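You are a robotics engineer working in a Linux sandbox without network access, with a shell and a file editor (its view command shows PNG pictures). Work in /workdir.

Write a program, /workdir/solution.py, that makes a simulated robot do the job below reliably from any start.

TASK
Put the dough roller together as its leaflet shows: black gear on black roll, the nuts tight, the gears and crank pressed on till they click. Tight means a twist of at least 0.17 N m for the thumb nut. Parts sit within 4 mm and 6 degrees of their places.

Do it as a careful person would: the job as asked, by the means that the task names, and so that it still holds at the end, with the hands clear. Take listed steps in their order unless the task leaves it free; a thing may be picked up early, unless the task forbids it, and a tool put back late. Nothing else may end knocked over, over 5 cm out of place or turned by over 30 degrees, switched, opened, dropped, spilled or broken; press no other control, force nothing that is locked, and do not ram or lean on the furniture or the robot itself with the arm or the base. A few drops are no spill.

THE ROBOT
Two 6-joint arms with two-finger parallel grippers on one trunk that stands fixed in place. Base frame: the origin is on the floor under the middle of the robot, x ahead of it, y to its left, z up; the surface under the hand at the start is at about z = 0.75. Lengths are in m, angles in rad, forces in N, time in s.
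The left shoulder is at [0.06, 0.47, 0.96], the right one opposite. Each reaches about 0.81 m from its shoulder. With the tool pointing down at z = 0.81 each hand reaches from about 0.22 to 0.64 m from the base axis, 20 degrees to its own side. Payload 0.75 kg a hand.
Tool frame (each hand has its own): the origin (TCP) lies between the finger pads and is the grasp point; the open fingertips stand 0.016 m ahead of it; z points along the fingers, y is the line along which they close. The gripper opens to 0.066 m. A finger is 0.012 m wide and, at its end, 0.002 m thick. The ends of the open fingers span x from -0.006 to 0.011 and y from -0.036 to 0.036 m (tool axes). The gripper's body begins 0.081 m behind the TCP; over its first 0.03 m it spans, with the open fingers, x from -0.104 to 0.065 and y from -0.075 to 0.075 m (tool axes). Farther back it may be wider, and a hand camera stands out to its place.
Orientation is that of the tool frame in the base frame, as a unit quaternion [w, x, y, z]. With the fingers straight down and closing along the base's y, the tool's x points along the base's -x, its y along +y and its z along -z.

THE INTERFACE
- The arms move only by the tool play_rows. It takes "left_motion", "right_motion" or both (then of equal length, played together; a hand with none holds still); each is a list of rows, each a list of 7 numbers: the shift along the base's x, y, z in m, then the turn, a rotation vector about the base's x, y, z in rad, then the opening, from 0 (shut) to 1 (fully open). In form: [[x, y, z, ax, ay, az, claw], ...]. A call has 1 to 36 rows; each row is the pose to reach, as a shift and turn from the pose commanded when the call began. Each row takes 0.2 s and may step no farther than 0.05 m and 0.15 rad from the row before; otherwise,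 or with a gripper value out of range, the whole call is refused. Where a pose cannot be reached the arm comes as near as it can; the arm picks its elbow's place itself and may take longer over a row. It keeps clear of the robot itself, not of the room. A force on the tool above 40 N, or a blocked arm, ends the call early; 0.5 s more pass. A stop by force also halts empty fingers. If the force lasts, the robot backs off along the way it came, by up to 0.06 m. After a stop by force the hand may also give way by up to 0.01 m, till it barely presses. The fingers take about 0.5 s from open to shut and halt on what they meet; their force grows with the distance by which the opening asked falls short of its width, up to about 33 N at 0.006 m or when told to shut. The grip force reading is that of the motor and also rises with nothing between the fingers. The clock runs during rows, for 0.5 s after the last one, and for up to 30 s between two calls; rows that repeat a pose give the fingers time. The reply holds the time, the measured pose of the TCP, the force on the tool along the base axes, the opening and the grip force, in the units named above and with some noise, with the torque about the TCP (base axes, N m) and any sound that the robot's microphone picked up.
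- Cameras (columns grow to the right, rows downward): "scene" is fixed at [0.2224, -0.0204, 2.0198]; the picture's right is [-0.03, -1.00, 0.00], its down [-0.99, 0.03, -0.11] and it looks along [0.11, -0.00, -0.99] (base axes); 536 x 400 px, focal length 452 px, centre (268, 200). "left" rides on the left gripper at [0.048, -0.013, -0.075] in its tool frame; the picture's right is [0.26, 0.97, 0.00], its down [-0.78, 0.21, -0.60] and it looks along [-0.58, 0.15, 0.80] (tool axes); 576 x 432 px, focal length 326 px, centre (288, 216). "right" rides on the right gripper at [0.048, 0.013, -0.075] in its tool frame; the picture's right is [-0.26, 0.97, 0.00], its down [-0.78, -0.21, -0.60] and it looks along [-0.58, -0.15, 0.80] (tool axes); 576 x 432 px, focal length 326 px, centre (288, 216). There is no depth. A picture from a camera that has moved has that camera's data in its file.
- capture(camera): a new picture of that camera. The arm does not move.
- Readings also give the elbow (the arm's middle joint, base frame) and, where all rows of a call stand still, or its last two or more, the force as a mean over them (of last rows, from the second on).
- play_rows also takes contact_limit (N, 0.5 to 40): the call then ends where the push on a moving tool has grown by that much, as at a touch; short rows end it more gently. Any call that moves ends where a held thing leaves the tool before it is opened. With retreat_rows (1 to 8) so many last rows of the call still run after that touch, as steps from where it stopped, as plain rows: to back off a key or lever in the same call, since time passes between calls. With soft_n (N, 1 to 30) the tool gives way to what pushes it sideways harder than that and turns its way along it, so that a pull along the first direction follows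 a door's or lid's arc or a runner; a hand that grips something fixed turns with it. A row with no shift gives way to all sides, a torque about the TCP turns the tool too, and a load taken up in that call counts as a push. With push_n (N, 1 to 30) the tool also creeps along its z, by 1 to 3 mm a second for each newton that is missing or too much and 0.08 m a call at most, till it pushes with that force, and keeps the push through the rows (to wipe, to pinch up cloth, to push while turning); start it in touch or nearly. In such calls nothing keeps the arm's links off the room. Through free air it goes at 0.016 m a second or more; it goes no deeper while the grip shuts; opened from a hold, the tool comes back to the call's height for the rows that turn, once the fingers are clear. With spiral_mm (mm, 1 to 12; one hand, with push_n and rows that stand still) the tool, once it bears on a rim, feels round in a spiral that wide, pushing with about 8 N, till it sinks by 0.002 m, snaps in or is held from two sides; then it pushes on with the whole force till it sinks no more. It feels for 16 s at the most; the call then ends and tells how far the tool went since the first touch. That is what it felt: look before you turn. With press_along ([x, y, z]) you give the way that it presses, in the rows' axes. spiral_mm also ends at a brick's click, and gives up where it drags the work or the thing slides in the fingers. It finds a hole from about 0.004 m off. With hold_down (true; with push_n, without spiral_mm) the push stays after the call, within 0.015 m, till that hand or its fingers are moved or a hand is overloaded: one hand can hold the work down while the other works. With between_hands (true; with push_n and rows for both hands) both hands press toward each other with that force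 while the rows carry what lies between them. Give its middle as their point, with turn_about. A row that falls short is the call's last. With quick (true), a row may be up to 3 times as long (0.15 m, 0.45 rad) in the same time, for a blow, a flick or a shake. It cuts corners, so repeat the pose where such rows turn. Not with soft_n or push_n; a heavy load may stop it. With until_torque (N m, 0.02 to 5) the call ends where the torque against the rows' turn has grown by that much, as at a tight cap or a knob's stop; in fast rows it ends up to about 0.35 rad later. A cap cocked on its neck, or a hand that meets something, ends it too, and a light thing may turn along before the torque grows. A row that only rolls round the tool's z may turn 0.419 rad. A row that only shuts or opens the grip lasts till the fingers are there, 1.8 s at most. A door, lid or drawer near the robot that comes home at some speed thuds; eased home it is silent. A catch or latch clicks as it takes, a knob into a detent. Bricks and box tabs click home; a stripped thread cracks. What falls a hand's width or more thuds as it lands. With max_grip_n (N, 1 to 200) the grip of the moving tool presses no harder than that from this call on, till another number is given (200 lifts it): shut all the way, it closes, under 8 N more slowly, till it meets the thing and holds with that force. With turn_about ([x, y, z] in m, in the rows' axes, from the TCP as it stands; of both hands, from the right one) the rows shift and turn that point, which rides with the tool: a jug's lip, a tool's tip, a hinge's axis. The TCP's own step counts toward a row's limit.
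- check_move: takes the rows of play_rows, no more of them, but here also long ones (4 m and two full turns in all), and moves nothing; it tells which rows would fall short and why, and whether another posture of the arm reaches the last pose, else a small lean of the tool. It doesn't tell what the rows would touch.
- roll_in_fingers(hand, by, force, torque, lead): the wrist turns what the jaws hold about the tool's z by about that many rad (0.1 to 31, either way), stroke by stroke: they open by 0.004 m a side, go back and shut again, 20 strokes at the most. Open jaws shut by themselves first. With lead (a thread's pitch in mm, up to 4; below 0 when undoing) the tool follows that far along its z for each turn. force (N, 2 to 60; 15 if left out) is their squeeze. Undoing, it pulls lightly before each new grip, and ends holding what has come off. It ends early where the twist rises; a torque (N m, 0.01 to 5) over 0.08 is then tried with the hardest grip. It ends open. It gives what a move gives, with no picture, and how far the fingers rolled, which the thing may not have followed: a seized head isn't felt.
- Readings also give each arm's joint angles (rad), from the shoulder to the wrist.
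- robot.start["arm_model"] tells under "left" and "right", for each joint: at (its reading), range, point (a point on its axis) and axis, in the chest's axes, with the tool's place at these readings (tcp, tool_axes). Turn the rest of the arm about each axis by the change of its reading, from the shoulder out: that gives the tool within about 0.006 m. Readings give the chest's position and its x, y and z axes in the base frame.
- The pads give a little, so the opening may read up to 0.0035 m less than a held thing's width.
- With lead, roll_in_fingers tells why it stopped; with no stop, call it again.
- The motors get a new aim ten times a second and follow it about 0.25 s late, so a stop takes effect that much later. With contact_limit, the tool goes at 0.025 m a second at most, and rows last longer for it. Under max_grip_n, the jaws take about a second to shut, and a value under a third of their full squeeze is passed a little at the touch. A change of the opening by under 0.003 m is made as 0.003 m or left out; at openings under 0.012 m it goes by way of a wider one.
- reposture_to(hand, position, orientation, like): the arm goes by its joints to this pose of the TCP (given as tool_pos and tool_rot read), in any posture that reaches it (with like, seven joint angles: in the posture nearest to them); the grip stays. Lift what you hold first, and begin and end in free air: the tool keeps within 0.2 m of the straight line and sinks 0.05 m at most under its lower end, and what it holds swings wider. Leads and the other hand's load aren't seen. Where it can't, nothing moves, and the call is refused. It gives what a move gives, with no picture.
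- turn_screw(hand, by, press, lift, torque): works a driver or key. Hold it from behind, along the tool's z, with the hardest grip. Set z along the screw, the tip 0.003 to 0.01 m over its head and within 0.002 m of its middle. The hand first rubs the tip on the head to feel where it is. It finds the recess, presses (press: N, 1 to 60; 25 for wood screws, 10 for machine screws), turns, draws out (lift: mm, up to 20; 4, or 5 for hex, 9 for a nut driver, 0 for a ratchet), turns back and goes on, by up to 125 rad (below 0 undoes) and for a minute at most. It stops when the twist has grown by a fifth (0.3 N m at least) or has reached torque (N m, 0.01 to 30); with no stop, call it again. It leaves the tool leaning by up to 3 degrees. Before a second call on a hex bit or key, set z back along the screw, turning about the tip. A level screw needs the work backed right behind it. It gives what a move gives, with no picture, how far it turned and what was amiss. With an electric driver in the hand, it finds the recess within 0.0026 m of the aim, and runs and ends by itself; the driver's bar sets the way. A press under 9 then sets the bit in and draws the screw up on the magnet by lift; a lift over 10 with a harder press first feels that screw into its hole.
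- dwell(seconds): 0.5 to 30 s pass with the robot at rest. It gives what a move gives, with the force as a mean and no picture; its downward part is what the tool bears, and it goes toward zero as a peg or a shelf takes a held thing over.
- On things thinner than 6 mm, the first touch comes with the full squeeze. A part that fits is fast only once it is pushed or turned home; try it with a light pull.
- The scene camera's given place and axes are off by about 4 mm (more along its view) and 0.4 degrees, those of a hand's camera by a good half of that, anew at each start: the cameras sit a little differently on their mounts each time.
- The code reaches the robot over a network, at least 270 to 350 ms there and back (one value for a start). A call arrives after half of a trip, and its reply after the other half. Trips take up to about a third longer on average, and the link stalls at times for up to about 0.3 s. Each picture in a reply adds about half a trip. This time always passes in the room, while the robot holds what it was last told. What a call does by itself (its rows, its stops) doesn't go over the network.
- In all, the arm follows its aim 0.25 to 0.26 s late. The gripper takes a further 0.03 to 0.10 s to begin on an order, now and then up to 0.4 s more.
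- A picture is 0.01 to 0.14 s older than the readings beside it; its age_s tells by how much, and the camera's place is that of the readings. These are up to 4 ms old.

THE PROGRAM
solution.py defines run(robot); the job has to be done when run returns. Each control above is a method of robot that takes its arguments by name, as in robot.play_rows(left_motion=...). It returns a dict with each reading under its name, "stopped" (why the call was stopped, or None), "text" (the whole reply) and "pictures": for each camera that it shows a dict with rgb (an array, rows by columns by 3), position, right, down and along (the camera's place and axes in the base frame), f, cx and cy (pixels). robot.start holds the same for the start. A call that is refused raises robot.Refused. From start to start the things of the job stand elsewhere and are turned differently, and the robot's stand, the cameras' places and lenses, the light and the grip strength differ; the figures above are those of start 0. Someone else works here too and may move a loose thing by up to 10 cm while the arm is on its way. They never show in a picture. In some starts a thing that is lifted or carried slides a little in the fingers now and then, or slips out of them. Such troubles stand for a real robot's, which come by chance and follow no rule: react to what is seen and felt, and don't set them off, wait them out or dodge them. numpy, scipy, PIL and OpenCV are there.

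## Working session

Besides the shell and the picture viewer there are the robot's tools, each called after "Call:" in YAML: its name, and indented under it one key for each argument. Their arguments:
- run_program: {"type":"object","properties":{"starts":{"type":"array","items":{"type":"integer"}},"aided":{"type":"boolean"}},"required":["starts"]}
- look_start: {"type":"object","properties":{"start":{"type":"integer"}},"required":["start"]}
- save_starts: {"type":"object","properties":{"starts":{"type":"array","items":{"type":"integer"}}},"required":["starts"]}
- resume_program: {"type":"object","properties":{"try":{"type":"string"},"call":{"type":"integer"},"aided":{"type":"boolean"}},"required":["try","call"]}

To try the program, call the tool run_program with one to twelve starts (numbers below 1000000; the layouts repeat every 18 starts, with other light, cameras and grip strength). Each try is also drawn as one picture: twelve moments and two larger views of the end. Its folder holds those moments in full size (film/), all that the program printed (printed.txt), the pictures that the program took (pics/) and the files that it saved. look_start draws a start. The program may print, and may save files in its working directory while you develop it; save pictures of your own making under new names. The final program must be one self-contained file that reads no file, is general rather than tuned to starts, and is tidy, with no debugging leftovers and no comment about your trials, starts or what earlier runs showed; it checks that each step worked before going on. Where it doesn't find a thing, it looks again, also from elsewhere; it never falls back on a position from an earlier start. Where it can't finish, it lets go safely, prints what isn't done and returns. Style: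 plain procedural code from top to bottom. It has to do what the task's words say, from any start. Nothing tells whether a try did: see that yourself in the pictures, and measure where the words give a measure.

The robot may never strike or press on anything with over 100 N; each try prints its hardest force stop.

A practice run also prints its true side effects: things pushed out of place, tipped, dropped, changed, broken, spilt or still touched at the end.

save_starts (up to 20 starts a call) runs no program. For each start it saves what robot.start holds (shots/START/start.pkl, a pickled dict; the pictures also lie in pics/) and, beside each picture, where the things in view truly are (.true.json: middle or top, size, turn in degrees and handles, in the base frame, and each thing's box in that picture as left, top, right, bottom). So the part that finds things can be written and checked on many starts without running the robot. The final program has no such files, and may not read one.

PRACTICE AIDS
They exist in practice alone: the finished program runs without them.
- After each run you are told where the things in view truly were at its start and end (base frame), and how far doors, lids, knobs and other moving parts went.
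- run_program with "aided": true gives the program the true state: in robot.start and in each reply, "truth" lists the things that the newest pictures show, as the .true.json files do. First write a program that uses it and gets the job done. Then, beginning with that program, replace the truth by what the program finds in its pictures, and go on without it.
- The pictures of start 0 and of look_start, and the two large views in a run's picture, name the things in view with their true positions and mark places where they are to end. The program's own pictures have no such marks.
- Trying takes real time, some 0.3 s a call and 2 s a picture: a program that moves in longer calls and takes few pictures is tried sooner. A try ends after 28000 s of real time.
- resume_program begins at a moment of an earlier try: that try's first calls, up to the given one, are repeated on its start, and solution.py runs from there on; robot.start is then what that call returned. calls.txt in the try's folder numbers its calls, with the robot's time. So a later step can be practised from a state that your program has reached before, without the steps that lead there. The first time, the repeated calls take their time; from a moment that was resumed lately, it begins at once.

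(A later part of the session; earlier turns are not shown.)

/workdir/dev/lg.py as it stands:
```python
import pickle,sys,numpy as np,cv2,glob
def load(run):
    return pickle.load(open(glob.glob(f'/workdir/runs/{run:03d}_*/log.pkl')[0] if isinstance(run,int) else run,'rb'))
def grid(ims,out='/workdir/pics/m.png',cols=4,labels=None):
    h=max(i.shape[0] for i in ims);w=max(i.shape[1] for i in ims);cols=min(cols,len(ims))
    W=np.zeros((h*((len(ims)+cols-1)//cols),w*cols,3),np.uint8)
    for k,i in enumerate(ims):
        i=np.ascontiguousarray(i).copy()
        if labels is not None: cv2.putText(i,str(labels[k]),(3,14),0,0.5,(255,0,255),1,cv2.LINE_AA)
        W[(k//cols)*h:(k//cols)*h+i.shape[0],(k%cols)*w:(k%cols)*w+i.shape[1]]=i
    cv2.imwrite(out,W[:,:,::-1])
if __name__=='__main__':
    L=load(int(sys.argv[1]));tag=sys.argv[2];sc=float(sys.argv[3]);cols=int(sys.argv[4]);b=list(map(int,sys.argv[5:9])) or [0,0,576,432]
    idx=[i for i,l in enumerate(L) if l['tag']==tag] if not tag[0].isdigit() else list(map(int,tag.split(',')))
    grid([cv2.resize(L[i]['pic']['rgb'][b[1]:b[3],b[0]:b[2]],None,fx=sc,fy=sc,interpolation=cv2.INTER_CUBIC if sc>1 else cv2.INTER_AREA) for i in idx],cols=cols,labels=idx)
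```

```bash
cd /workdir && cat src/75_handling.py src/80_fitting.py
```

```text
# ---------------------------------------------------------------- picking up and putting down

def sight(thing):
    """Looks once more at a part that the hand is about to take. Returns its pose as this hand sees it from here."""
    shape, views, others = thing['shape'], thing['views'], all_but(thing)
    if thing.get('started') and shape['name'] == 'tray':
        return frame_seen(views[-1]) @ inv(frame_pose()) @ thing['T']
    lean = 0.004 if lies_flat(shape, thing['T']) else 0.05

    def fitted(shift):
        found = fit(views, shape, shifted(thing['T'], shift), belief([0.004] * 3 + [lean, lean, 0.1]), (10, 7, 5, 3, 2), others, 1.8)
        return judge(views[-1:], shape, {key: found[key][-1:] for key in ('counts', 'edges', 'seen')}, others)
    last = fitted(np.zeros(3))
    if last['quality'] < 0.5:
        other = max([fitted(shift) for shift in np.vstack([np.eye(3), -np.eye(3)]) * 0.003], key=quality_of)
        last = other if other['quality'] > last['quality'] + 0.08 else last
    note('  sight', round(last['quality'], 2), last['counts'][0], difference(last['seen'][0], thing['T'])[:3] * 1000)  #dev
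    snap('sight', views[-1:], shape, last['seen'])  #dev
    if last['quality'] < 0.3 or mismatch(shape, last['seen'][0], thing['T']) > 0.012:
        raise Setback(f"the {shape['name']} is not where it was")
    return aligned(shape, last['seen'][0], thing['T'])


def grip(arm, grasp):
    """Shuts the fingers and checks that they have met something as wide as the grasp."""
    set_fingers(arm, 0, 2)
    note('  grip', round(arm['width'] * 1000, 1), 'of', round(grasp['width'] * 1000, 1))  #dev
    return np.clip(grasp['width'] - 0.005, 0.3 * grasp['width'], 0.78 * grasp['width']) < arm['width'] < grasp['width'] + 0.004


def let_go(arm, opening):
    """Eases the arm, opens the fingers and draws the hand back."""
    thing, arm['held'] = arm['held'], None
    if thing:
        thing.update(T=tool_of(arm) @ thing['in hand'], state='loose', views=[])
    play({arm['hand']: aims_along(arm, arm['q'], 0)[0]})
    set_fingers(arm, opening, 2)
    tools = np.array([backed(tool_of(arm), share * STAND_OFF) for share in (1, 0.7, 0.4, 0.2)])
    rooms = np.where(np.isfinite(postures(arm, tools)).any((1, 2)), hand_room(tools, opening, obstacles()), -1)
    glide(arm, tools[np.minimum(rooms, 0.003).argmax()], 0.008)


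def approach(thing, hold):
    """Brings the open hand round a part, steered by its camera. Returns the part's pose as the hand last saw it."""
    arm, grasp, shape = hold['arm'], hold['grasp'], thing['shape']
    on_part, T = inv(thing['T']) @ hold['tool'], thing['T']
    park(other_arm(arm))
    arm['claw'] = grasp['opening'] / OPEN
    travel(arm, straight(arm, backed(hold['tool'], STAND_OFF), 0.02, hold['q'])[-1])
    near = 0.004 + min(0.02, np.max(TIP - apply(inv(on_part), shape['corners'])[:, 2]))
    for distance in (near + 0.004, near):
        thing['views'] = thing['views'][-3:] + [look(arm['hand'])]
        T = sight(thing)
        tool = T @ on_part
        if distance > near:
            glide(arm, backed(tool, distance))
        else:
            line_up(arm, backed(tool, distance), tool[:3, 3], tool[:3, 2], 0.02, max(0.0005, (grasp['opening'] - grasp['width']) / 12))
    low = room_gap(apply(hold['tool'], hand_points(grasp['opening'])[:8])).min() < 0.0012
    glide(arm, shifted(tool, -0.004 * EZ * low), 0.005, None if low else 0.0012)
    for _ in range(2):
        if low and tool_of(arm)[2, 3] > tool[2, 3] + 0.0025:
            note('  lower', difference(tool_of(arm), tool)[:3] * 1000)  #dev
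            follow(arm, straight(arm, shifted(tool, -0.004 * EZ), 0.003), 0.3, force=-1.5 * EZ)
    note('  at grasp', difference(tool_of(arm), tool)[:3] * 1000, 'low' * int(low))  #dev
    return T


def centred(tool, T, grasp):
    """The part's pose in tool axes once the shutting fingers have squared it between them."""
    in_hand = inv(tool) @ T
    planned = inv(grasp['tools'][0])
    point, axis = apply(in_hand, grasp['point']), in_hand[:3, :3] @ planned[1, :3]
    return nudged(in_hand, np.r_[-point[1] * EY, np.cross(axis, EY)], point)


def has_lost(arm):
    return arm['width'] < max(arm['held']['gripped'] - 0.0045, 0.4 * arm['held']['gripped'])


def check_grip(arm):
    """Notices if the fingers have lost what they held."""
    thing = arm['held']
    if thing and has_lost(arm):
        T = tool_of(arm) @ thing['in hand']
        corners = apply(T, thing['shape']['corners'])
        thing.update(state='loose', started=False, views=[], T=shifted(T, -EZ * (corners[:, 2] - floor_under(corners)).min()))
        thing.pop('way', None)
        thing['grasp']['cost'] += 1
        arm['held'] = None
        raise Setback(f"the {thing['shape']['name']} has slipped out of the fingers")


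def is_blinded(arm):
    """A held tray or chute fills the picture of the hand's camera with bare metal."""
    return arm['held']['shape']['name'] in ('tray', 'chute')


def see_held(arm, view):
    """Finds the held part's pose in the fingers. It is taken to lie as it was gripped unless the picture clearly says otherwise;
    the bigger the change, the clearer it has to be, and a big one leaves the pose in doubt."""
    check_grip(arm)
    thing, tool = arm['held'], tool_pose(arm, view['joints'][arm['hand']])
    if is_blinded(arm):
        thing['T'] = tool @ thing['in hand']
        return
    shape, expected, pad = thing['shape'], tool @ thing['as gripped'], apply(tool, (0, 0, 0.01))
    L, others = lever(expected[:3, 3], pad), all_but(thing)

    def fitted(slide, spin, spreads, reaches):
        guess = nudged(expected, np.r_[tool[:3, [0, 2]] @ slide, spin * tool[:3, 1]], pad)
        return judge([view], shape, fit([view], shape, guess, L.T @ belief(spreads, tool[:3, :3]) @ L, reaches, others, 0.05), others)

    def merit(slid):
        return slid['quality'] - min(8 * mismatch(shape, slid['T'], found['T']), 0.12)
    found = fitted((0, 0), 0, [0.001, 0.0003, 0.001, 0.005, 0.006, 0.005], (9, 6, 4, 3, 2))
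    usual = thing.get('held quality', 0.62)
    poor = int(found['quality'] < 0.9 * usual)
    spins = [0] + [0.1, -0.1, 0.25, -0.25] * poor + [0.4, -0.4, 0.55, -0.55, 0.75, -0.75] * int(found['quality'] < 0.7 * usual)
    fits = [fitted((0, 0), spin, [0.002, 0.0004, 0.002, 0.04, 0.06, 0.03], (16, 11, 7, 4, 3, 2)) for spin in spins]
    fits += [fitted(slide, 0, [0.003, 0.0004, 0.003, 0.01, 0.02, 0.01], (14, 10, 7, 4, 3, 2)) for slide in list(circle(0.006, sides=6)) * poor]
    slid = max(fits, key=merit)
    note('  held', round(found['quality'], 2), round(slid['quality'], 2), found['counts'], len(fits), *[difference(inv(tool) @ aligned(shape, f['T'], expected), thing['as gripped']) * [1000, 1000, 1000, 57, 57, 57] for f in (found, slid)], round(arm['width'] * 1000, 1))  #dev
    if merit(slid) > max(found['quality'] + 0.03, 0.27):
        if mismatch(shape, slid['T'], found['T']) > 0.003:
            thing.update({'correction': np.eye(4), 'in doubt': True})
            note('  SLID', round(mismatch(shape, slid['T'], found['T']) * 1000, 1))  #dev
        found = slid
        thing['as gripped'] = inv(tool) @ aligned(shape, slid['T'], expected)
    snap('held', [view], shape, found['seen'], others)  #dev
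    if found['quality'] > 0.25:
        thing['in hand'] = inv(tool) @ aligned(shape, found['T'], expected) @ thing['correction']
        thing['held quality'] = max(found['quality'], usual - 0.03)
    thing['T'] = tool @ thing['in hand']


def pick(thing, hold):
    arm, grasp = hold['arm'], hold['grasp']
    twin = inv(thing['T']) @ hold['T']
    T = approach(thing, hold) @ twin
    tool = tool_of(arm)
    if not grip(arm, grasp):
        grasp['cost'] += 0.5
        let_go(arm, grasp['opening'])
        raise Setback(f"the fingers missed the {thing['shape']['name']}")
    thing.pop('held quality', None)
    thing.update({'state': 'held', 'gripped': arm['width'], 'grasp': grasp, 'correction': np.eye(4), 'in doubt': False})
    thing.setdefault('first place', hold['T'])
    thing['in hand'] = thing['as gripped'] = centred(tool, T, grasp)
    arm['held'] = thing
    thing['hides frame'] = is_blinded(arm)
    glide(arm, shifted(tool_of(arm), -way_out(thing)), 0.006)
    thing.pop('way', None)
    see_held(arm, look(arm['hand']))


def tool_for(arm, T):
    return T @ inv(arm['held']['in hand'])


def carry_to(arm, T, like):
    """Carries the held part through free air to a pose and looks at it there."""
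    travel(arm, nearest_posture(arm, tool_for(arm, T), like))
    view = look(arm['hand'])
    see_held(arm, view)
    return view


def set_down(arm, hold):
    """Stands the held part on the table."""
    thing = arm['held']
    carry_to(arm, shifted(hold['T'], 0.035 * EZ), hold['q'])
    thing.pop('way', None)
    glide(arm, tool_for(arm, shifted(hold['T'], 0.004 * EZ)), 0.008)
    for depth in (0.003, 0.006):
        goal = tool_for(arm, shifted(hold['T'], -depth * EZ))
        follow(arm, straight(arm, goal, 0.002))
        note('  down', depth, difference(tool_of(arm), goal)[:3] * 1000)  #dev
        if tool_of(arm)[2, 3] - goal[2, 3] > 0.002:
            break
    let_go(arm, thing['grasp']['opening'])
    thing['T'] = settled(thing['shape'], thing['T'])


def lay_down(arm):
    """Lowers the held part where it is, till it meets something, and lets go."""
    for _ in range(50):
        goal = shifted(tool_of(arm), -0.008 * EZ)
        follow(arm, straight(arm, goal, 0.003), hold=1)
        if tool_of(arm)[2, 3] > goal[2, 3] + 0.005:
            break
    arm['held'].pop('way', None)
    let_go(arm, arm['held']['grasp']['opening'])


def put_down(arm):
    """Frees the hand: stands the part on a free spot, puts a roll back on its rack or, failing all else, lays the part down as it hangs."""
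    thing, cloud, h = arm['held'], obstacles(), HANDS.index(arm['hand'])
    shape = thing['shape']
    grasps = [dict(thing['grasp'], tools=twins_of(shape) @ inv(thing['in hand']))]
    hanging = unit(np.vstack([-EZ, np.c_[circle(0.6, sides=4), -np.ones(4)]]) @ thing['in hand'][:3, :3])
    for ups in (None, shape['rests'], hanging):
        on_rack = 'roll' in shape['name'] and ups is None
        where = site(thing['first place'], -0.045 * EZ, grasps) if on_rack else staging(shape, grasps, cloud, ups=ups)
        for _ in range(3):
            hold = None
            while not hold and where['least'][:, h].min(initial=np.inf) < np.inf:
                hold = settle(where, where['least'][:, h, 0].argmin(), h, 0, grasps, cloud)
            if not hold:
                break
            try:
                return set_down(arm, hold)
            except Setback:
                note('  not put down', trouble())  #dev
                if not arm['held']:
                    return
                where['least'][norm(where['places'][:, :3, 3] - hold['T'][:3, 3]) < 0.03] = np.inf
    thing['stuck'] = thing.get('stuck', 0) + 1
    if thing['stuck'] > 1:
        lay_down(arm)




# ---------------------------------------------------------------- putting parts into their seats

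NUT_TWIST = 0.3
WRIST_END = 2.7


def move_frame(T):
    """The frame has been shifted, and with it all that is mounted on it."""
    frame = things_named('frame')[0]
    shift = lying_at(T[:3, 3], np.arctan2(T[1, 0], T[0, 0])) @ inv(lying_at(frame['T'][:3, 3], np.arctan2(frame['T'][1, 0], frame['T'][0, 0])))
    for thing in [frame] + [step['thing'] for step in STEPS if step['thing']]:
        thing['T'] = shift @ thing['T']


def fit_frame(views, others=()):
    """The frame in some views: where it is believed to be or, if that fits clearly better, shifted."""
    frame = things_named('frame')[0]
    fits = [fit(views, frame['shape'], frame['T'], belief([spread, spread, 0.0003, 0.001, 0.001, 5 * spread]), reaches, all_but(frame) + list(others), 2)
            for spread, reaches in ((0.001, (10, 7, 5, 3, 2)), (0.008, (26, 18, 12, 8, 5, 3, 2)))]
    steady, moved = (found['edges'] @ found['counts'] / (found['counts'].sum() + 20) for found in fits)
    found = fits[int(moved > steady + 0.03)]
    note('  frame', round(steady, 2), round(moved, 2), found['counts'], difference(found['seen'][-1], frame['T']) * [1000, 1000, 1000, 57, 57, 57])  #dev
    snap('frame', views, frame['shape'], found['seen'], all_but(frame))  #dev
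    if max(steady, moved) < 0.22 and found['counts'].sum() > 200:
        frame['lost'] = True
        raise Setback('the frame is not where it was')
    if moved > max(steady + 0.1, 0.55) and found['counts'].sum() > 200 and mismatch(frame['shape'], fits[1]['T'], frame['T']) > 0.008:
        note('FRAME MOVED')  #dev
        move_frame(fits[1]['T'])
    return found


def frame_seen(view):
    """The frame's pose as this view shows it, which takes the arm's remaining error out.
    If the part in that hand hides the frame, the other hand's camera has to help from here on."""
    thing = view['arm']['held']
    if not (thing and thing['hides frame']):
        found = fit_frame([view])
        if found['edges'][0] > 0.25 and found['counts'][0] > 30:
            return found['seen'][0]
        if thing:
            thing.update({'hides frame': True, 'in doubt': True})
    return frame_pose()


def anchor(views, others=()):
    """Sets the cameras' poses right by the frame in their pictures."""
    found = fit_frame(views, others)
    for view, seen, edges, count in zip(views, found['seen'], found['edges'], found['counts']):
        if edges > 0.25 and count > 30:
            view['T'] = frame_pose() @ inv(seen) @ view['T']


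def second_look(arm):
    """One camera tells badly how the held part lies. The other hand's looks from two sides, and the part's pose is corrected."""
    thing, helper, tool = arm['held'], other_arm(arm), tool_of(arm)
    shape, blinded, pad = thing['shape'], is_blinded(arm), apply(tool, (0, 0, 0.01))
    fingers = [solid + EY * arm['width'] / 2 for solid in KINDS['finger']['solids']]
    gripper = dict(shape=make_shape(mirrored(fingers, 1) + [box(*(corners.T.ravel() / MM)) for corners in BODY], 20), T=tool)
    others, thing['T'] = all_but(thing) + [gripper], tool @ thing['in hand']
    views = close_views(helper, marks_of(thing), 2 + blinded, others, [] if blinded else [dict(T=tool @ arm['mount'])])
    park(helper)
    view = look(arm['hand'])
    see_held(arm, view)
    if not views:
        thing['in doubt'] = False
        return
    anchor(views, [gripper])
    own = inv(frame_seen(view)) @ thing['T']
    own, thing['in doubt'] = frame_pose() @ own, False

    def fitted(T, reaches):
        return judge(views, shape, fit(views, shape, T, belief([0.004] * 3 + [0.03] * 3), reaches, others, 0.5), others)
    found = max([fitted(own, reaches) for reaches in ((6, 4, 3, 2), (14, 10, 7, 5, 3, 2))], key=quality_of)
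    changes = [np.r_[0, 0, 0, angle * tool[:3, 1]] for angle in (0.12, -0.12, 0.25, -0.25, 0.4, -0.4, 0.55, -0.55)]
    changes += [np.r_[tool[:3, [0, 2]] @ slide, 0, 0, 0] for slide in circle(0.006, sides=6)]
    slid = max([fitted(nudged(own, change, pad), (14, 10, 7, 5, 3, 2)) for change in changes], key=quality_of)
    note('  second look', round(found['quality'], 2), round(slid['quality'], 2), found['counts'], found['edges'], *[difference(inv(frame_pose()) @ aligned(shape, f['T'], own), inv(frame_pose()) @ own) * [1000, 1000, 1000, 57, 57, 57] for f in (found, slid)], truth_error(shape, found['T']))  #dev
    found = slid if slid['quality'] > found['quality'] + 0.04 + min(12 * mismatch(shape, slid['T'], found['T']), 0.1) else found
    snap('second', views, shape, found['seen'], others)  #dev
    if found['quality'] > 0.3 and found['counts'].sum() > max(25, 20 * (mismatch(shape, found['T'], own) / MM - 2)):
        change = inv(own) @ aligned(shape, found['T'], own)
        thing.update({'in hand': thing['in hand'] @ change, 'correction': thing['correction'] @ change})


def leading_point(shape, T, way):
    """The middle of the side of a part that goes in first."""
    corners = apply(T, shape['corners'])
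    return T[:3, 3] + way * np.max((corners - T[:3, 3]) @ way)


def left_to_go(arm, T, way):
    return (T[:3, 3] - (tool_of(arm) @ arm['held']['in hand'])[:3, 3]) @ way


def seat_seen(arm, place, step):
    """Looks at the held part and the frame. Returns the pose of the seat (place, in the frame's axes) and the way in."""
    view = look(arm['hand'])
    see_held(arm, view)
    frame = frame_seen(view)
    return frame @ place, frame[:3, :3] @ step['way']


def hover(arm, place, step, height, within=0.4 * MM):
    """Lines the held part up with its seat, at a height before it. While its pose is in doubt it keeps a little farther off,
    and the other hand looks at it."""
    thing = arm['held']
    for _ in range(5):
        T, way = seat_seen(arm, place, step)
        aloft = shifted(T, -way * (height + 0.005 * thing['in doubt']))
        tool = tool_for(arm, aloft)
        far = miss(arm, tool)
        if far > 0.003:
            glide(arm, tool, 0.006)
        if thing['in doubt']:
            second_look(arm)
            check_hold(arm, place)
            continue
        line_up(arm, tool, leading_point(thing['shape'], aloft, way), way, min(thing['shape']['radius'], 0.05), within)
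        if far < 15 * within:
            break
    return T, way


def check_hold(arm, place):
    """Makes sure that the hand will have room at the seat, with the part as it now lies in the fingers. Each time it asks for less."""
    thing = arm['held']
    if hand_room(tool_for(arm, frame_pose() @ place)[None], thing['grasp']['opening'], obstacles())[0] < -0.0015 * (1 + thing.get('cramped', 0)):
        thing['cramped'] = thing.get('cramped', 0) + 1
        raise Setback(f"the {thing['shape']['name']} has turned too far in the fingers")


def come_before(arm, hold, place, step):
    """Carries the held part to where it is still clear of the frame, and lines it up there."""
    T, way, cloud = frame_pose() @ place, frame_pose()[:3, :3] @ step['way'], obstacles()
    check_hold(arm, place)
    height = step['entry'] + 0.013
    q = nearest_posture(arm, tool_for(arm, shifted(T, -way * height)), hold['q'])
    while clearance(arm, q, arm['width'], cloud)[0] < 0.009 and height < step['entry'] + 0.05:
        if not np.any(np.abs(postures(arm, tool_for(arm, shifted(T, -way * (height + 0.005))))[0] - q).max(1) < 0.5):
            break
        height += 0.005
        q = nearest_posture(arm, tool_for(arm, shifted(T, -way * height)), q)
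    travel(arm, q)
    if height > step['entry'] + 0.014:
        hover(arm, place, step, height, 0.8 * MM)


def rub(arm, T, way, radius):
    """Takes the held part round its way in, in a small loop made with the light joints, while it bears gently along the way."""
    shape, along = arm['held']['shape'], np.outer(way, way)
    centre = nearest_posture(arm, tool_for(arm, shifted(T, -way * left_to_go(arm, T, way))), arm['q'])
    point = leading_point(shape, tool_of(arm) @ arm['held']['in hand'], way)
    J, outward = jacobian(arm, centre, point), unit(np.cross(way, point - arm['shoulder']))
    weights = np.block([[np.eye(3), 0 * along], [0 * along, min(shape['radius'], 0.05) * (0.35 * np.eye(3) + 0.65 * along)]])
    angles = np.linspace(0, 2 * np.pi, 17)[:, None]
    ring = np.cos(angles) * outward + np.sin(angles) * np.cross(way, outward)
    loop = np.c_[radius * ring, np.sin(3 * angles) * way * min(0.4 * radius / shape['radius'], 0.03)]
    A = weights @ J
    qs = centre + np.linalg.solve(A.T @ A + np.diag([1e-5, 10, 2e-3, 1e-5, 1e-5, 1e-5]), A.T @ weights @ loop.T).T
    ways = np.clip(np.diff(np.vstack([centre, qs]), axis=0) / 0.0006, -1, 1) * (1, 0, 1, 1, 1, 1)
    ways[0, 2] = 0
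    aims = resting_aim(arm, qs) + 0.9 * ways * friction_band(arm, centre) + GIVE * ((4 * way + 0.6 * np.cross(way, ring)) @ J[:3])
    play({arm['hand']: np.vstack([aims, resting_aim(arm, qs[-1]) + GIVE * (4 * way @ J[:3])])})


def feel_in(arm, T, way, end, enough):
    """Slides the held part on till it is so far from its seat (end), in short steps that keep any touch gentle.
    Where it is held up farther out than is enough, it is rubbed round the spot till it slips in."""
    radii, lead, left, rubbed_at = [], 0, left_to_go(arm, T, way), np.inf
    log = []  #dev
    while left > end and not has_lost(arm):
        stride = np.clip(left - end + 0.001, 0.0025, 0.0035)
        follow(arm, straight(arm, tool_for(arm, shifted(T, -way * (left - stride - lead))), 0.0018), hold=1)
        gone = left - left_to_go(arm, T, way)
        lead = np.clip(lead + 0.5 * (stride - gone), -0.002, 0.002)
        log.append(where(arm, T, way))  #dev
        if gone < 0.35 * stride:
            if left < rubbed_at - 0.004:
                radii, rubbed_at = [0.003, 0.0022, 0.0013], left
            if left - gone < enough or not radii:
                break
            rub(arm, T, way, radii.pop())
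            lead /= 2
            log.append('R' + where(arm, T, way))  #dev
        left = left_to_go(arm, T, way)
    note('  feel', ' '.join(log))  #dev


def enter(arm, place, step, entry, end, enough):
    """Puts the held part in from a height (entry) and looks whether it has come far enough. Returns the seat's pose and the way in."""
    across = np.eye(3)[np.abs(step['way']) < 0.5]
    for attempt, offset in enumerate(np.vstack([np.zeros((3, 2)), circle(0.002, sides=4)]) @ across):
        arm['held']['in doubt'] |= is_blinded(arm) or attempt in (1, 2, 5)
        T, way = hover(arm, shifted(place, offset), step, entry + 0.003)
        feel_in(arm, T, way, end, enough)
        seen, way = seat_seen(arm, place, step)
        note('  entry', step['name'], attempt, round(left_to_go(arm, T, way) * 1000, 1), 'seen', where(arm, seen, way), 'of', enough * 1000)  #dev
        seen = shifted(seen, way * ((T - seen)[:3, 3] @ way) / 2)
        aside = norm(np.cross((seen - tool_of(arm) @ arm['held']['in hand'])[:3, 3], way))
        if left_to_go(arm, seen, way) < enough + min(attempt + 1, 3) * 0.5 * MM and aside < 0.0045 + 0.05 * entry:
            return seen, way
        glide(arm, shifted(tool_of(arm), -way * max(entry + 0.004 - left_to_go(arm, seen, way), 0.005)), 0.005)
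    raise Setback(f"the {step['name']} does not go in")


def start_in(arm, place, step, started):
    """Brings the held part as far as it goes without force. The cover passes the nuts and the gears a little aside."""
    name, entry = step['name'], 0.008 if started else step['entry']
    if started and name in FASTENED:
        return seat_seen(arm, place, step)
    if name in PRESSED:
        return enter(arm, place, step, entry, entry - 0.009, entry - 0.006)
    if name == 'nut':
        return enter(arm, place, step, entry, 0.003, 0.009)
    if name == 'cover':
        return enter(arm, shifted(place, 0.0025 * EX), step, entry, 0.0105, 0.0125)
    return enter(arm, place, step, entry, -0.004, 0.003)


def lower_cover(arm, T, way):
    """Leans the cover's outer wall on the boss that guides it and slides it down."""
    T = shifted(T, -0.004 * T[:3, 0])
    glide(arm, tool_for(arm, shifted(T, -way * 0.0105)))
    feel_in(arm, T, way, -0.004, 0.003)
    return True


def bed_in(arm, T, way):
    """Rubs the tray on the base, so that it drops between the ridges that hold it."""
    rub(arm, T, way, 0.0025)
    note('  bedded', where(arm, T, way))  #dev
    return True


def press_on(arm, T, way):
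    """Presses a gear or the crank along its shaft till it snaps home. The joints are aimed so that the push is straight."""
    SOUNDS.clear()
    force, left = 0, left_to_go(arm, T, way)
    for _ in range(40):
        stride = 0.008 if left > 0.012 else 0.003
        aims = aims_along(arm, straight(arm, tool_for(arm, shifted(T, -way * (left - stride))), 0.002))[0]
        play({arm['hand']: aims + GIVE * (way @ jacobian(arm, arm['q'], T[:3, 3] - way * left)[:3]) * force})
        gone, left = left - left_to_go(arm, T, way), left_to_go(arm, T, way)
        note('  press', force, 'left', round(left * 1000, 1), felt(arm), difference(tool_of(arm), tool_for(arm, shifted(T, -way * left))) * [1000, 1000, 1000, 57, 57, 57])  #dev
        if any('snap' in sound or 'click' in sound for sound in SOUNDS):
            return True
        if force > 42 or left < -0.012 or has_lost(arm):
            break
        force = force + 4 if gone < 0.4 * stride else max(force - 2 * (gone > stride), 0)
    return False


def tighten(arm):
    """Turns on in small steps with the full grip. Returns whether the twist rose to what a tight nut takes."""
    set_fingers(arm, 0, max_grip_n=200)
    twists = [0]
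    for turned in range(16):
        reply = spin(arm, 0.06 if twists[-1] < 0.18 else 0.03)
        twists.append(-np.array(reply[arm['hand'] + '_torque']) @ tool_of(arm)[:3, 2])
        note('   twist', round(twists[-1], 2), round(arm['q'][5], 3))  #dev
        if twists[-1] > NUT_TWIST or (turned > 3 and twists[-1] < 0.11):
            break
    return max(twists) > NUT_TWIST - 0.05


def over_stud(arm, T, way):
    """The tool's pose for turning a nut, rolled as it now is. The fingertips stay above the bar's rib."""
    R = tool_of(arm)[:3, :3]
    return pose(T[:3, 3] - way * (0.0095 + TIP), turn(np.cross(R[:, 2], way)) @ R)


def open_round_nut(arm, T, way):
    set_fingers(arm, 0.0315, max_grip_n=200)
    if miss(arm, over_stud(arm, T, way)) > 0.0018:
        glide(arm, over_stud(arm, T, way), 0.004, 0.0015)


def screw_on(arm, T, way):
    """Runs a nut down its stud with strokes of the wrist, the last ones slowly, and tightens it."""
    if not is_along_stud(arm['held']['grasp']):
        return False
    turned = 0
    for _ in range(14):
        set_fingers(arm, 0, max_grip_n=15)
        if arm['width'] < 0.019:
            break
        before = arm['q'][5] * arm['side']
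        stopped = spin(arm, max(WRIST_END - 0.6 - before, 0.01), 0.17 if turned > 29.5 else 0.41, until_torque=0.12)['stopped']
        turned += arm['q'][5] * arm['side'] - before
        note('  stroke', round(turned, 1), bool(stopped), in_frame(arm), felt(arm))  #dev
        if stopped and norm(np.cross((T - tool_of(arm))[:3, 3], way)) > 0.003:
            open_round_nut(arm, T, way)
        if (stopped or turned > 36 or arm['held'].get('started')) and tighten(arm):
            return True
        open_round_nut(arm, T, way)
        spin(arm, -WRIST_END - arm['q'][5] * arm['side'])
    return False


def drive_home(arm, T, way, name):
    """Finishes what was started. Returns whether it felt right; the part stays where it is in any case."""
    finish = press_on if name in PRESSED else {'nut': screw_on, 'cover': lower_cover, 'tray': bed_in}.get(name)
    try:
        return not finish or finish(arm, T, way)
    except TROUBLES:
        note('SETBACK in finishing', trouble())  #dev
        return False


def is_seated(step, offset):
    """Whether a part is in its place. The rolls have some end play, which the gears and the crank share; the tray has play too,
    but must lie flat. A nut's lean can't be told, and the crank turns freely."""
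    name = step['name']
    play = 0.003 * (name in PRESSED or 'roll' in name)
    shift = offset[:3] - np.clip(offset[0], -play, play) * EX
    if name == 'tray':
        return norm(shift[:2]) < 0.0042 and abs(shift[2]) < 0.002 and norm(offset[3:5]) < 0.02 and abs(offset[5]) < 0.075
    return norm(shift[:2]) < 0.003 and abs(shift[2]) < 0.0028 and (name == 'nut' or norm(offset[3 + (name == 'crank'):]) < 0.075)


def check_seat(arm, thing, step):
    """Measures how a part sits in the frame. Returns its offset from its place (a shift and a turn in the frame's axes),
    or None if it is not clearly seen there. A poor fit is held against all other ways in which the part might lie."""
    shape, others, views = thing['shape'], all_but(thing), [look(arm['hand'])]
    home = aligned(shape, frame_pose() @ step['T'], thing['T'])
    clear = 0.33 if step['name'] == 'nut' else max(0.48 - 0.05 * step['checks'], 0.33)
    step['checks'] += 1

    def fitted(T, spreads, reaches):
        prior = belief(spreads, frame_pose()[:3, :3])
        return judge(views, shape, fit(views, shape, T, prior, reaches, others, 0.5), others)
    for count in (1, 2):
        views += close_views(arm, marks_of(thing), count, others, views)
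        anchor(views)
        free = max([fitted(T, [0.004] * 3 + [0.08] * 3, (12, 8, 6, 4, 3, 2)) for T in (home, thing['T'])], key=quality_of)
        slid = shifted(home, np.clip(free['T'][:3, 3] - home[:3, 3], -0.004, 0.004) * (1, 1, 0))
        seated = max([fitted(T, [0.002, 0.002, 0.0005, 0.005, 0.005, 0.02], (5, 4, 3, 2)) for T in (home, slid)], key=quality_of)
        found = free if free['quality'] > seated['quality'] + 0.04 else seated
        if found['quality'] < 0.56 and step['name'] != 'nut':
            otherwise = examine(views, shape, apply(home, shape['middle']), 0.008 + 0.3 * shape['radius'], others)
            note('  otherwise', round(otherwise['quality'], 2), otherwise['quality'] and truth_error(shape, otherwise['T']))  #dev
            found = otherwise if otherwise['quality'] > found['quality'] + 0.08 else found
        T = aligned(shape, found['T'], home)
        offset = difference(inv(frame_pose()) @ T, inv(frame_pose()) @ home)
        note('  seat', round(seated['quality'], 2), round(free['quality'], 2), found['counts'], offset * [1000, 1000, 1000, 57, 57, 57], 'truth', truth_seat(step))  #dev
        snap('seat', views[-count - 1:], shape, [T] * (count + 1), others)  #dev
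        if found['quality'] > clear + 0.07 and is_seated(step, offset):
            break
    if found['quality'] < clear:
        return None
    thing.update(T=T, views=views)
    return offset
```

```bash
cd /workdir && cat src/60_moving.py; sed -n 1638,1650p runs/037_start1033/calls.txt | cut -c1-400
```

```text
# ---------------------------------------------------------------- moving the arms
# The joints sag under load and stick within a band of friction. Each move aims past its goal by both, and ends with the
# aim back in the middle of the band, so that the arm stays put. What is still missing is learnt as it goes.

SAG = np.array([0, 3.5, 2.2, 12.6, 3.9, 3.4]) * 1e-3
BAND = np.array([2.6, 11, 4, 2.3, 2.6, 2.2]) * 1e-3
BAND_PER_LOAD = np.array([0, 1.23, 0.72, 0.6, 1.5, 0]) * 1e-3
GIVE = np.array([6.4, 3.5, 2.2, 14, 7.4, 75]) * 1e-3
LINK = {}
SOUNDS = []


class Setback(Exception):
    """Something did not go as planned; the step is to be tried again."""


class Refusal(Setback):
    """The robot did not accept a call, and nothing has moved."""


# A fit to a useless picture or a search that finds nothing may break down, which is a setback like any other.
TROUBLES = (Setback, ValueError, IndexError)


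def call(control, **arguments):
    try:
        reply = getattr(LINK['robot'], control)(**arguments)
    except LINK['robot'].Refused as refusal:
        raise Refusal(f'{control} was refused: {refusal}')
    take_readings(reply)
    SOUNDS.extend(line for line in reply['text'].split('heard:')[1:])
    return reply


def look(camera):
    return make_view(camera, LINK['robot'].capture(camera=camera)['pictures'][camera])


def tool_of(arm):
    return tool_pose(arm, arm['q'])


def resting_aim(arm, q):
    return q - SAG * gravity_load(arm, q) + arm['trim'].mean(0)


def reposture(arm, aim):
    """Sends the arm by its joints, which also makes its commanded pose known. Returns whether it agreed to go."""
    T = chain(arm, aim)[0]
    x, y, z, w = Rotation.from_matrix(T[:3, :3]).as_quat().tolist()
    try:
        reply = call('reposture_to', hand=arm['hand'], position=T[:3, 3].tolist(), orientation=[w, x, y, z], like=np.insert(aim, 2, 0).tolist())
    except Refusal:
        return False
    arm['aim'] = None if reply['stopped'] else aim
    if reply['stopped']:
        raise Setback(f"stopped: {reply['stopped']}")
    return True


def take_aim(arm):
    """Makes sure that the arm's commanded pose is known; failing all else, it is taken to be where the arm rests."""
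    if arm['aim'] is None and not reposture(arm, resting_aim(arm, arm['q'])):
        arm['aim'] = resting_aim(arm, arm['q'])


def play(aims, **options):
    """Plays lists of joint aims, one list of equal length for each hand that is to move."""
    for hand in aims:
        take_aim(ARMS[hand])
    hands = list(aims)
    both = np.stack([np.vstack([ARMS[hand]['aim'], aims[hand]]) for hand in hands], 1)
    flanges = np.stack([chain(ARMS[hand], both[:, k])[0] for k, hand in enumerate(hands)], 1)
    rows = []
    for k in range(1, len(both)):
        steps = np.array([difference(a, b) for a, b in zip(flanges[k], flanges[k - 1])])
        pieces = int(max(norm(steps[:, :3]).max() / 0.045, norm(steps[:, 3:]).max() / 0.14)) + 1
        rows += list(np.linspace(both[k - 1], both[k], pieces + 1)[1:])
    for first in range(0, len(rows), 36):
        motions, part = {}, np.array(rows[first:first + 36])
        for k, hand in enumerate(hands):
            arm = ARMS[hand]
            origin = chain(arm, arm['aim'])[0]
            motions[hand + '_motion'] = [difference(T, origin).tolist() + [arm['claw']] for T in chain(arm, part[:, k])[0]]
        reply = call('play_rows', **motions, **options)
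        cut_short = reply['stopped'] or 'short' in reply['text']
        for k, hand in enumerate(hands):
            ARMS[hand]['aim'] = None if cut_short else part[-1, k]
        if cut_short:
            break
    return reply


def friction_band(arm, q):
    return BAND + BAND_PER_LOAD * np.abs(gravity_load(arm, q))


def aims_along(arm, qs, hold=2, rest=True):
    """The aims that take the joints through these angles, and the way that each joint goes last."""
    qs = np.reshape(qs, (-1, 6))
    steps = np.diff(np.vstack([arm['q'], qs]), axis=0)
    ways = np.clip(steps * np.sqrt(len(qs)) / 0.0008, -1, 1)
    band = friction_band(arm, qs) + (arm['trim'][1] - arm['trim'][0]) / 2
    aims = resting_aim(arm, qs) + 0.9 * ways * band
    return np.vstack([aims] + [aims[-1]] * hold + [resting_aim(arm, qs[-1])] * rest), ways[-1]


def follow(arm, qs, learning=0.0, hold=2, force=np.zeros(3), **options):
    """Moves through some postures, one a row, bearing with a force on what the tool meets.
    A stretched arm lands by chance, so little is learnt from it."""
    aims, ways = aims_along(arm, qs, hold)
    reply = play({arm['hand']: aims + GIVE * (force @ jacobian(arm, arm['q'], tool_of(arm)[:3, 3])[:3])}, **options)
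    if reply['stopped']:
        raise Setback(f"stopped: {reply['stopped']}")
    missing = np.clip(np.reshape(qs, (-1, 6))[-1] - arm['q'], -0.008, 0.008) * np.interp(arm['q'][2], (0.55, 0.8), (0.1, 1))
    arm['trim'] = np.clip(arm['trim'] + learning * missing * np.array([np.clip(-ways, 0, 1), np.clip(ways, 0, 1)]) ** 2, -0.02, 0.02)
    return reply


def nearest_posture(arm, tool, like):
    """The posture for a tool pose. A pose that lies just too far is reached with the tool leaning a little."""
    leaning = np.r_[0, 0, 0, unit(np.cross(tool[:3, 2], tool[:3, 3] - arm['shoulder']))]
    for lean in np.arange(0, 0.12, 0.004):
        options = postures(arm, nudged(tool, lean * leaning))[0]
        distances = np.where(options[:, 2] > 0.33, np.abs(options - like).max(1), 9)
        if distances.min() < 0.9:
            return options[distances.argmin()]
    raise Setback('out of reach')


def straight(arm, tool, step, start=None):
    """Postures along the straight way to a tool pose."""
    q = arm['q'] if start is None else start
    origin = tool_pose(arm, q)
    change, qs = difference(tool, origin), []
    count = int(max(norm(change[:3]), 0.15 * norm(change[3:])) / step) + 1
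    for share in np.arange(1, count + 1) / count:
        q = nearest_posture(arm, nudged(origin, change * share), q)
        qs.append(q)
    return np.array(qs)


def miss(arm, tool):
    gap = difference(tool, tool_of(arm))
    return max(norm(gap[:3]), 0.08 * norm(gap[3:]))


def glide(arm, tool, step=0.012, within=None):
    """Moves the tool straight through free air and, if asked, corrects till it is within so much of the pose."""
    follow(arm, straight(arm, tool, step), 0.3)
    for _ in range(4):
        if within is None or miss(arm, tool) < within:
            break
        follow(arm, straight(arm, tool, step), 0.5)


def line_up(arm, tool, point, way, size, within=0.4 * MM):
    """Corrects the tool's pose so that a point riding on it lies true across the way. The light joints, which step more
    finely than the shoulder and the elbow, do it alone where they can."""
    along = np.outer(way, way)
    weights = np.block([[np.eye(3) - 0.8 * along, 0 * along], [0 * along, size * (0.35 * np.eye(3) + 0.65 * along)]])
    for attempt in range(8):
        now = tool_of(arm)
        gap = weights @ lever(now[:3, 3], point) @ difference(tool, now)
        if norm(gap) < within * (1 + 0.1 * attempt):
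            break
        for joints in ([0, 3, 4, 5], range(6)):
            J, step = (weights @ jacobian(arm, arm['q'], point))[:, joints], np.zeros(6)
            step[joints] = np.linalg.solve(J.T @ J + 1e-4 * np.eye(len(joints)), J.T @ gap)
            if norm(gap - J @ step[joints]) < 0.8 * within:
                break
        follow(arm, arm['q'] + step, 0.4)
    note('  line_up', attempt, round(norm(gap) * 1000, 2))  #dev


def run_along(arm, corners):
    """Plays a way between postures in rows, with a gentle start and end. Returns whether the arm got there."""
    qs = np.vstack([joint_line(a, b, 0.02)[1:] for a, b in zip([arm['q']] + corners, corners)])
    tools = chain(arm, np.vstack([arm['q'], qs]))[0]
    lengths = np.maximum.reduce([norm(np.diff(tools[:, :3, 3], axis=0)) / 0.036, np.abs(np.diff(np.vstack([arm['q'], qs]), axis=0)).max(1) / 0.14,
                                 np.linalg.norm(np.diff(tools[:, :3, :3], axis=0), axis=(1, 2)) / 0.18])
    progress = np.cumsum(lengths / np.clip(np.minimum(np.cumsum(lengths), np.cumsum(lengths[::-1])[::-1]) / 2 + 0.3, 0, 1))
    qs = qs[np.unique(np.r_[np.searchsorted(progress, np.arange(1, progress[-1])), len(qs) - 1])]
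    stretched = np.abs(qs[:, 4]) < 0.2
    for part in np.split(np.arange(len(qs)), np.flatnonzero(np.diff(stretched)) + 1):
        last = qs[min(part[-1] + stretched[part[0]], len(qs) - 1)]
        if not (stretched[part[0]] and reposture(arm, resting_aim(arm, last))):
            if 'would meet' in follow(arm, np.vstack([qs[part[:-1]], last]), hold=1)['text']:
                raise Setback('the way leads too near the robot itself')
        if np.abs(arm['q'] - last).max() > 0.06:
            return False
    return True


def travel(arm, goal):
    """Takes the arm through free air to a posture: in rows or, where they fall short, by its joints."""
    arm['trim'] *= 0.7
    for in_rows in (True, False):
        corners = route(arm, goal, max(arm['width'], arm['claw'] * OPEN))
        if corners is None:
            raise Setback('no free way')
        if in_rows and run_along(arm, corners):
            return
    for a, b in zip([arm['q']] + corners, corners):
        if not all(reposture(arm, resting_aim(arm, q)) for q in joint_line(a, b, 0.5)[1:]):
            raise Setback('the arm finds no way')


def spin(arm, angle, step=0.41, **options):
    """Rolls the tool about its own z with the last joint alone."""
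    take_aim(arm)
    axis = chain(arm, arm['aim'])[0][:3, 2]
    rows = [[0, 0, 0] + (axis * a).tolist() + [arm['claw']] for a in np.linspace(0, angle, int(abs(angle) / step) + 2)[1:]]
    reply = call('play_rows', **{arm['hand'] + '_motion': rows}, **options)
    arm['aim'] = None if reply['stopped'] or 'short' in reply['text'] else arm['aim'] + np.eye(6)[5] * angle * arm['side']
    return reply


def set_fingers(arm, width, rows=1, **options):
    arm['claw'] = float(np.clip(width / OPEN, 0, 1))
    take_aim(arm)
    return play({arm['hand']: [arm['aim']] * rows}, **options)


def parking_posture(arm):
    return postures(arm, pose((0.24, -0.44 * arm['side'], 1.1), np.diag([-1.0, 1, -1])))[0, 0]


def park(arm):
    if not arm['held'] and np.abs(arm['q'] - parking_posture(arm)).max() > 0.2:
        travel(arm, parking_posture(arm))
1638 3754.8 s capture
1639 3759.1 s play_rows
1640 3760.3 s reposture_to
1641 3760.7 s capture
1642 3764.6 s play_rows
1643 3766.0 s play_rows
1644 3767.9 s reposture_to
1645 3776.0 s play_rows
1646 3779.5 s play_rows
1647 3779.8 s capture
1648 3782.4 s play_rows
1649 3784.8 s play_rows
1650 3786.1 s play_rows
```

```bash
cd /workdir && cat dev/lib.py dev/sim.py dev/smoke.py; ls runs/*/log.pkl | wc -l; ls runs/*/log.pkl | tail -30 | tr '\n' ' '
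```

```text
import sys,glob,time,pickle; sys.path.insert(0,'/workdir/dev')
for f in sorted(glob.glob('/workdir/src/*.py')): exec(compile(open(f).read(),f,'exec'))
from lg import load,grid
np.set_printoptions(precision=2,suppress=True,linewidth=170)
def show(view,items,sc=1,size=None,centre=None,others=(),cols=((255,0,255),(0,255,0),(0,200,255))):
    im=np.clip((view['image']/15.)**2-8,0,255);im=(255*(im/255)**0.8).astype(np.uint8)
    im[view['free']==0]=im[view['free']==0]*[1,0.8,0.8]
    if size is None: o=np.zeros(2);size=im.shape[1::-1]
    else:
        if centre is None: centre=project(view,apply(items[0][1],items[0][0]['middle']))[0]
        o=np.array(centre)-np.array(size)/2
    im=cv2.warpAffine(im,np.array([[sc,0,-o[0]*sc],[0,sc,-o[1]*sc]]),(int(size[0]*sc),int(size[1]*sc)),flags=cv2.INTER_CUBIC)
    for it in items:
        sh,T=it[:2];idx=edges_in_view(view,sh,T,[t for t in others if t['T'] is not T])[0]
        if len(idx)==0: continue
        for p in (project(view,apply(T,sh['edge'][idx]))[0]-o)*sc: cv2.circle(im,tuple(int(x) for x in np.round(p*16)),int(8+3*min(sc,2)),cols[it[2] if len(it)>2 else 0],-1,cv2.LINE_AA,4)
    return im
def views11(n):
    L=load(f'/workdir/runs/011_start{n}/log.pkl');CASTS.clear();THINGS.clear();set_up_arms(L[0]['start']);return L
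def view_of(l):
    take_readings(l['read']);return make_view(l['cam'],l['pic'])
def calibrated(n):
    L=views11(n);c,s,T=pickle.load(open(f'/workdir/dev/cal{n}.pkl','rb'));SCENE_CALIBRATION[:]=s
    for h in c: ARMS[h]['calibration'],ARMS[h]['mount']=c[h]
    V=[view_of(l) for l in L[1:]]
    for v,l in zip(V,L[1:]): v['tag']=l['tag'];v['l']=l
    return V,T
def rect(V,T,lo,hi,z,sc=2,step=20):
    # best-view mosaic on plane z of frame T (mm); picture right=+x, up=+y
    a=np.arange(lo[0],hi[0],1/sc);b=np.arange(hi[1],lo[1],-1/sc)
    P=apply(T,np.insert(np.stack(np.meshgrid(a,b),-1),2,z,axis=2)*MM);best=np.zeros(P.shape[:2]);out=np.zeros(P.shape,np.uint8)
    for v in V:
        uv,d=project(v,P);r=v['T'][:3,3]-P;w=in_sight(v,P)*v['f']/norm(r)*unit(r)[...,2]**4
        im=pixels(v['image'],uv);out[w>best]=im[w>best];best=np.maximum(best,w)
    out=(255*(np.clip((out/15.)**2-8,0,255)/255)**0.8).astype(np.uint8)
    for x in np.arange(np.ceil(lo[0]/step)*step,hi[0],step):
        for y in np.arange(np.ceil(lo[1]/step)*step,hi[1],step): cv2.circle(out,(int((x-lo[0])*sc),int((hi[1]-y)*sc)),1,(255,0,255),-1)
        if x%(2*step)==0: cv2.putText(out,f'{x:.0f}',(int((x-lo[0])*sc)-10,out.shape[0]-3),0,0.35,(0,0,255),1,cv2.LINE_AA)
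    for y in np.arange(np.ceil(lo[1]/step)*step,hi[1],step):
        if y%(2*step)==0: cv2.putText(out,f'{y:.0f}',(1,int((hi[1]-y)*sc)+4),0,0.35,(0,0,255),1,cv2.LINE_AA)
    return out
def flat(x,y,yaw=-90,z=0.75): return pose((x,y,z),turn(EZ*np.radians(yaw)))
from sn import stream
def enter_state(l):
    s=l['state'];SCENE_CALIBRATION[:]=s['scene'];TABLE.update(s['table']);CASTS.clear();CASTS.update(s['casts']);THINGS.clear()
    for t in s['things']: THINGS.append(dict(t,shape=KINDS[t['name']],views=[]))
    for h,a in s['arms'].items():
        ARMS[h]=dict(a);ARMS[h]['held']=next((t for t,k in zip(THINGS,s['held'][h]) if k),None)
    for step,k in zip(STEPS,s.get('steps',[])): step['thing']=None if k is None else THINGS[k]
    for step,k in zip(STEPS,s.get('done',[])): step['done']=k
def view_at(l):
    enter_state(l);return make_view(l['cam'],dict(l['pic'],rgb=cv2.imdecode(l['pic']['rgb'],1)))
def note(*a): print(*a) if LOUD[0] else None
LOUD=[1]
def snap(*a): pass
def truth_error(*a): return ''
# offline dry run of the top level with mocked motion: sim.py starts...
exec(open('dev/y3.py').read().split('\nif __name__')[0])
NZ=np.random.default_rng();NOW=dict(calls=0);OUT=[]
def keep(**k): pass
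def state(): return None
def inspect(t): pass
def pin(h): return [p['point'] is h['grasp']['point'] for p in PINCHES[h['nm']]].index(True)
def lean(h): return f"{np.degrees(np.arccos(min(1,-h['tool'][2,2]))):.0f}"
def pick(t,h):
    h['nm']=t['shape']['name'];OUT.append(f"{h['nm'][:5]}.{h['arm']['hand'][0]}{pin(h)}:{lean(h)}");h['arm']['held']=t;t['grasp']=h['grasp'];t.pop('way',None)
def set_down(arm,h):
    t=arm['held'];arm['held']=None;t['T']=h['T'];OUT[-1]+=f">{lean(h)}v"
def mount(arm,h,step):
    t=arm['held'];arm['held']=None;t['T']=h['T'];OUT[-1]+=f">{lean(h)}";step['thing']=t
    if step['name']=='nut' and not is_along_stud(h['grasp']): t['started']=True;t['T']=shifted(t['T'],0.0057*EZ);t['way']=-0.029*EZ;OUT[-1]+='s'
    else: step['done']=True;t['state']='fixed';t['started']=False
def push_free(t):
    t0=time.time();b=best_stroke(t);d=difference(b['track'][-1],t['T'])
    OUT.append(f"{'DRAG' if b['force'].any() else 'PUSH'}({t['shape']['name']} {(d[:2]*1000).round()} {d[5]*57:.0f}deg dbt{b['doubt']:.1f} {time.time()-t0:.0f}s)");T=b['track'][-1]
    if not b['force'].any(): T=nudged(T,np.r_[NZ.normal(0,0.005,2),0,0,0,d[5]*NZ.uniform(-0.3,0.3)],apply(T,t['shape']['middle']))
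    P=apply(T,cloud_of(t['shape']))
    t['T']=flatten(t['shape'],T if heights_of(P).min()>-0.003 else b['track'][-1])
def flatten(sh,T):
    c=apply(T,sh['corners'])
    if np.ptp(floor_under(c))==0:
        r=sh['rests'][np.argmax(sh['rests']@T[2,:3])];T=nudged(T,np.r_[0,0,0,np.cross(T[:3,:3]@r,EZ)],apply(T,sh['middle']));c=apply(T,sh['corners']);T=shifted(T,-EZ*(c[:,2]-floor_under(c)).min())
    return settled(sh,T)
def drag(holds,place): move_frame(place);OUT.append('FRAME')
def refit_frame(): pass
def recover(): pass
def trouble(): return sys.exc_info()[1]
def note(*a):
    if a[0]=='  strokes' and not OUT[-1].startswith('['): OUT.append(f'[{a[1]} c{a[2]} g{a[3]}]')
    if a[0]=='SETBACK': OUT.append(f'!!{a[1]}')
    if a[0]=='PLAN' and a[2]>7: OUT.append(f'${a[2]}')
def take_stock(*a): pass
def look_round(*a): return []
def dry(s,names=None):
    enter_state(ready(s,'surveyed'));OUT.clear();OUT.append('');t0=time.time()
    for st in STEPS: st['thing']=None;st['done']=False
    for a in ARMS.values(): a['held']=None
    for t in THINGS: t.pop('setbacks',None)
    keep_trying(bring_frame_near, lambda: norm(working_place()[:3, 3] - frame_pose()[:3, 3]) < 0.009, 12)
    for name in dict.fromkeys(step['name'] for step in STEPS):
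        steps=[st for st in STEPS if st['name']==name]
        if names is None or name in names:
            if not keep_trying(lambda: work_on([st for st in steps if not st['done']]), lambda: all(st['done'] for st in steps), 18+3*len(steps)): OUT.append('GIVEN UP')
        for st in steps:
            for t in [t for t in things_named(name) if t['state']=='loose'][:int(not st['done'])]: t['T']=frame_pose()@st['T'];t['state']='fixed';st['thing']=t;st['done']=True
    print(s,f'({time.time()-t0:.0f}s)',' '.join(OUT),flush=True)
if __name__=='__main__':
    names=[a for a in sys.argv[1:] if not a.isdigit()] or None
    for s in [int(a) for a in sys.argv[1:] if a.isdigit()]: dry(s,names)
# offline smoke test: perfect arm, stale pictures
exec(open('dev/w12.py').read().split("def why")[0]);LOUD[0]=1
h=open('dev/hooks.py').read()
exec(h[h.index('def where('):]);NOW=dict(calls=0)
def felt(a): return ''
def in_frame(a): return ''
def keep(**k): pass
def state(): return None
def truth_seat(s): return ''
def play(aims,**o):
    for hd,a in aims.items():
        arm=ARMS[hd];arm['aim']=np.array(a[-1]);arm['q']=arm['aim']+SAG*gravity_load(arm,arm['aim'])-arm['trim'].mean(0)
    return dict(stopped=None,text='')
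def reposture(arm,aim): play({arm['hand']:[aim]});return True
L=stream(21,16);P=[l for l in L if 'pic' in l and l['cam']!='scene']
def load(tag,nm):
    l=[l for l in L if l.get('tag')==tag and any(t['name']==nm and t['state']=='held' for t in l['state']['things'])][0]
    at(21,16,l['call']);enter_state(l)
    for hd in ARMS: ARMS[hd]['sample view']=SV[hd]
    return [a for a in ARMS.values() if a['held']][0]
at(21,16,300);SV={hd:ARMS[hd]['sample view'] for hd in ARMS};pic0=P[30]
def look(c):
    arm=ARMS[c];v=make_view(c,dict(pic0['pic'],rgb=cv2.imdecode(pic0['pic']['rgb'],1)));v['T']=tool_of(arm)@arm['mount'];return v
def anchor(*a): pass
def frame_seen(v): return frame_pose()
for nm,k in (('tray',0),('cover',13)):
    arm=load('picked',nm);st=STEPS[k];t=arm['held'];t['grasp']=t.get('grasp');t.setdefault('first place',t['T'])
    q=plan(dict(t,state='loose'),[st]);place=aligned(t['shape'],st['T'],inv(frame_pose())@t['T'])
    for tw in twins_of(t['shape']):
        qs=postures(arm,tool_for(arm,frame_pose()@st['T']@tw))[0]
        if np.isfinite(posture_cost(qs)).any(): place=st['T']@tw;q=qs[posture_cost(qs).argmin()]
    t['way']=-EZ*(st['entry']+0.015)
    come_before(arm,dict(q=q),place,st);t0=time.time();second_look(arm);print('second',time.time()-t0)
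    print(drive_home(arm,*start_in(arm,place,st,False),nm));withdraw(arm);print('withdrawn',tool_of(arm)[:3,3],clearance(arm,arm['q'],arm['width'],obstacles()));put_down(arm);print('down',t['T'][:3,3])
    push_free(t)
arm=load('picked','idler roll');t=arm['held'];t['first place']=[x for x in L if x.get('tag')=='ready'][0]['state']['things'][[x['name'] for x in [x for x in L if x.get('tag')=='ready'][0]['state']['things']].index('idler roll')]['T'];put_down(arm);print(t['T'][:3,3])
arm=load('picked','guard');t=arm['held'];t['in hand']=t['as gripped']=nudged(t['in hand'],np.r_[0,0,0,0,0.7,0],np.zeros(3));put_down(arm);print(t['T'])
45
runs/013_start12/log.pkl runs/013_start9/log.pkl runs/014_start6/log.pkl runs/014_start7/log.pkl runs/014_start9/log.pkl runs/015_start9/log.pkl runs/016_start9/log.pkl runs/017_start9/log.pkl runs/019_start3/log.pkl runs/020_start2/log.pkl runs/020_start23/log.pkl runs/020_start4/log.pkl runs/020_start5/log.pkl runs/020_start8/log.pkl runs/021_start10/log.pkl runs/022_start12/log.pkl runs/022_start14/log.pkl runs/022_start7/log.pkl runs/023_start14/log.pkl runs/024_start14/log.pkl runs/024_start7/log.pkl runs/025_start31/log.pkl runs/027_start20/log.pkl runs/028_start29/log.pkl runs/029_start29/log.pkl runs/030_start27/log.pkl runs/031_start27/log.pkl runs/034_start72/log.pkl runs/035_start72/log.pkl runs/036_start1025/log.pkl 
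```

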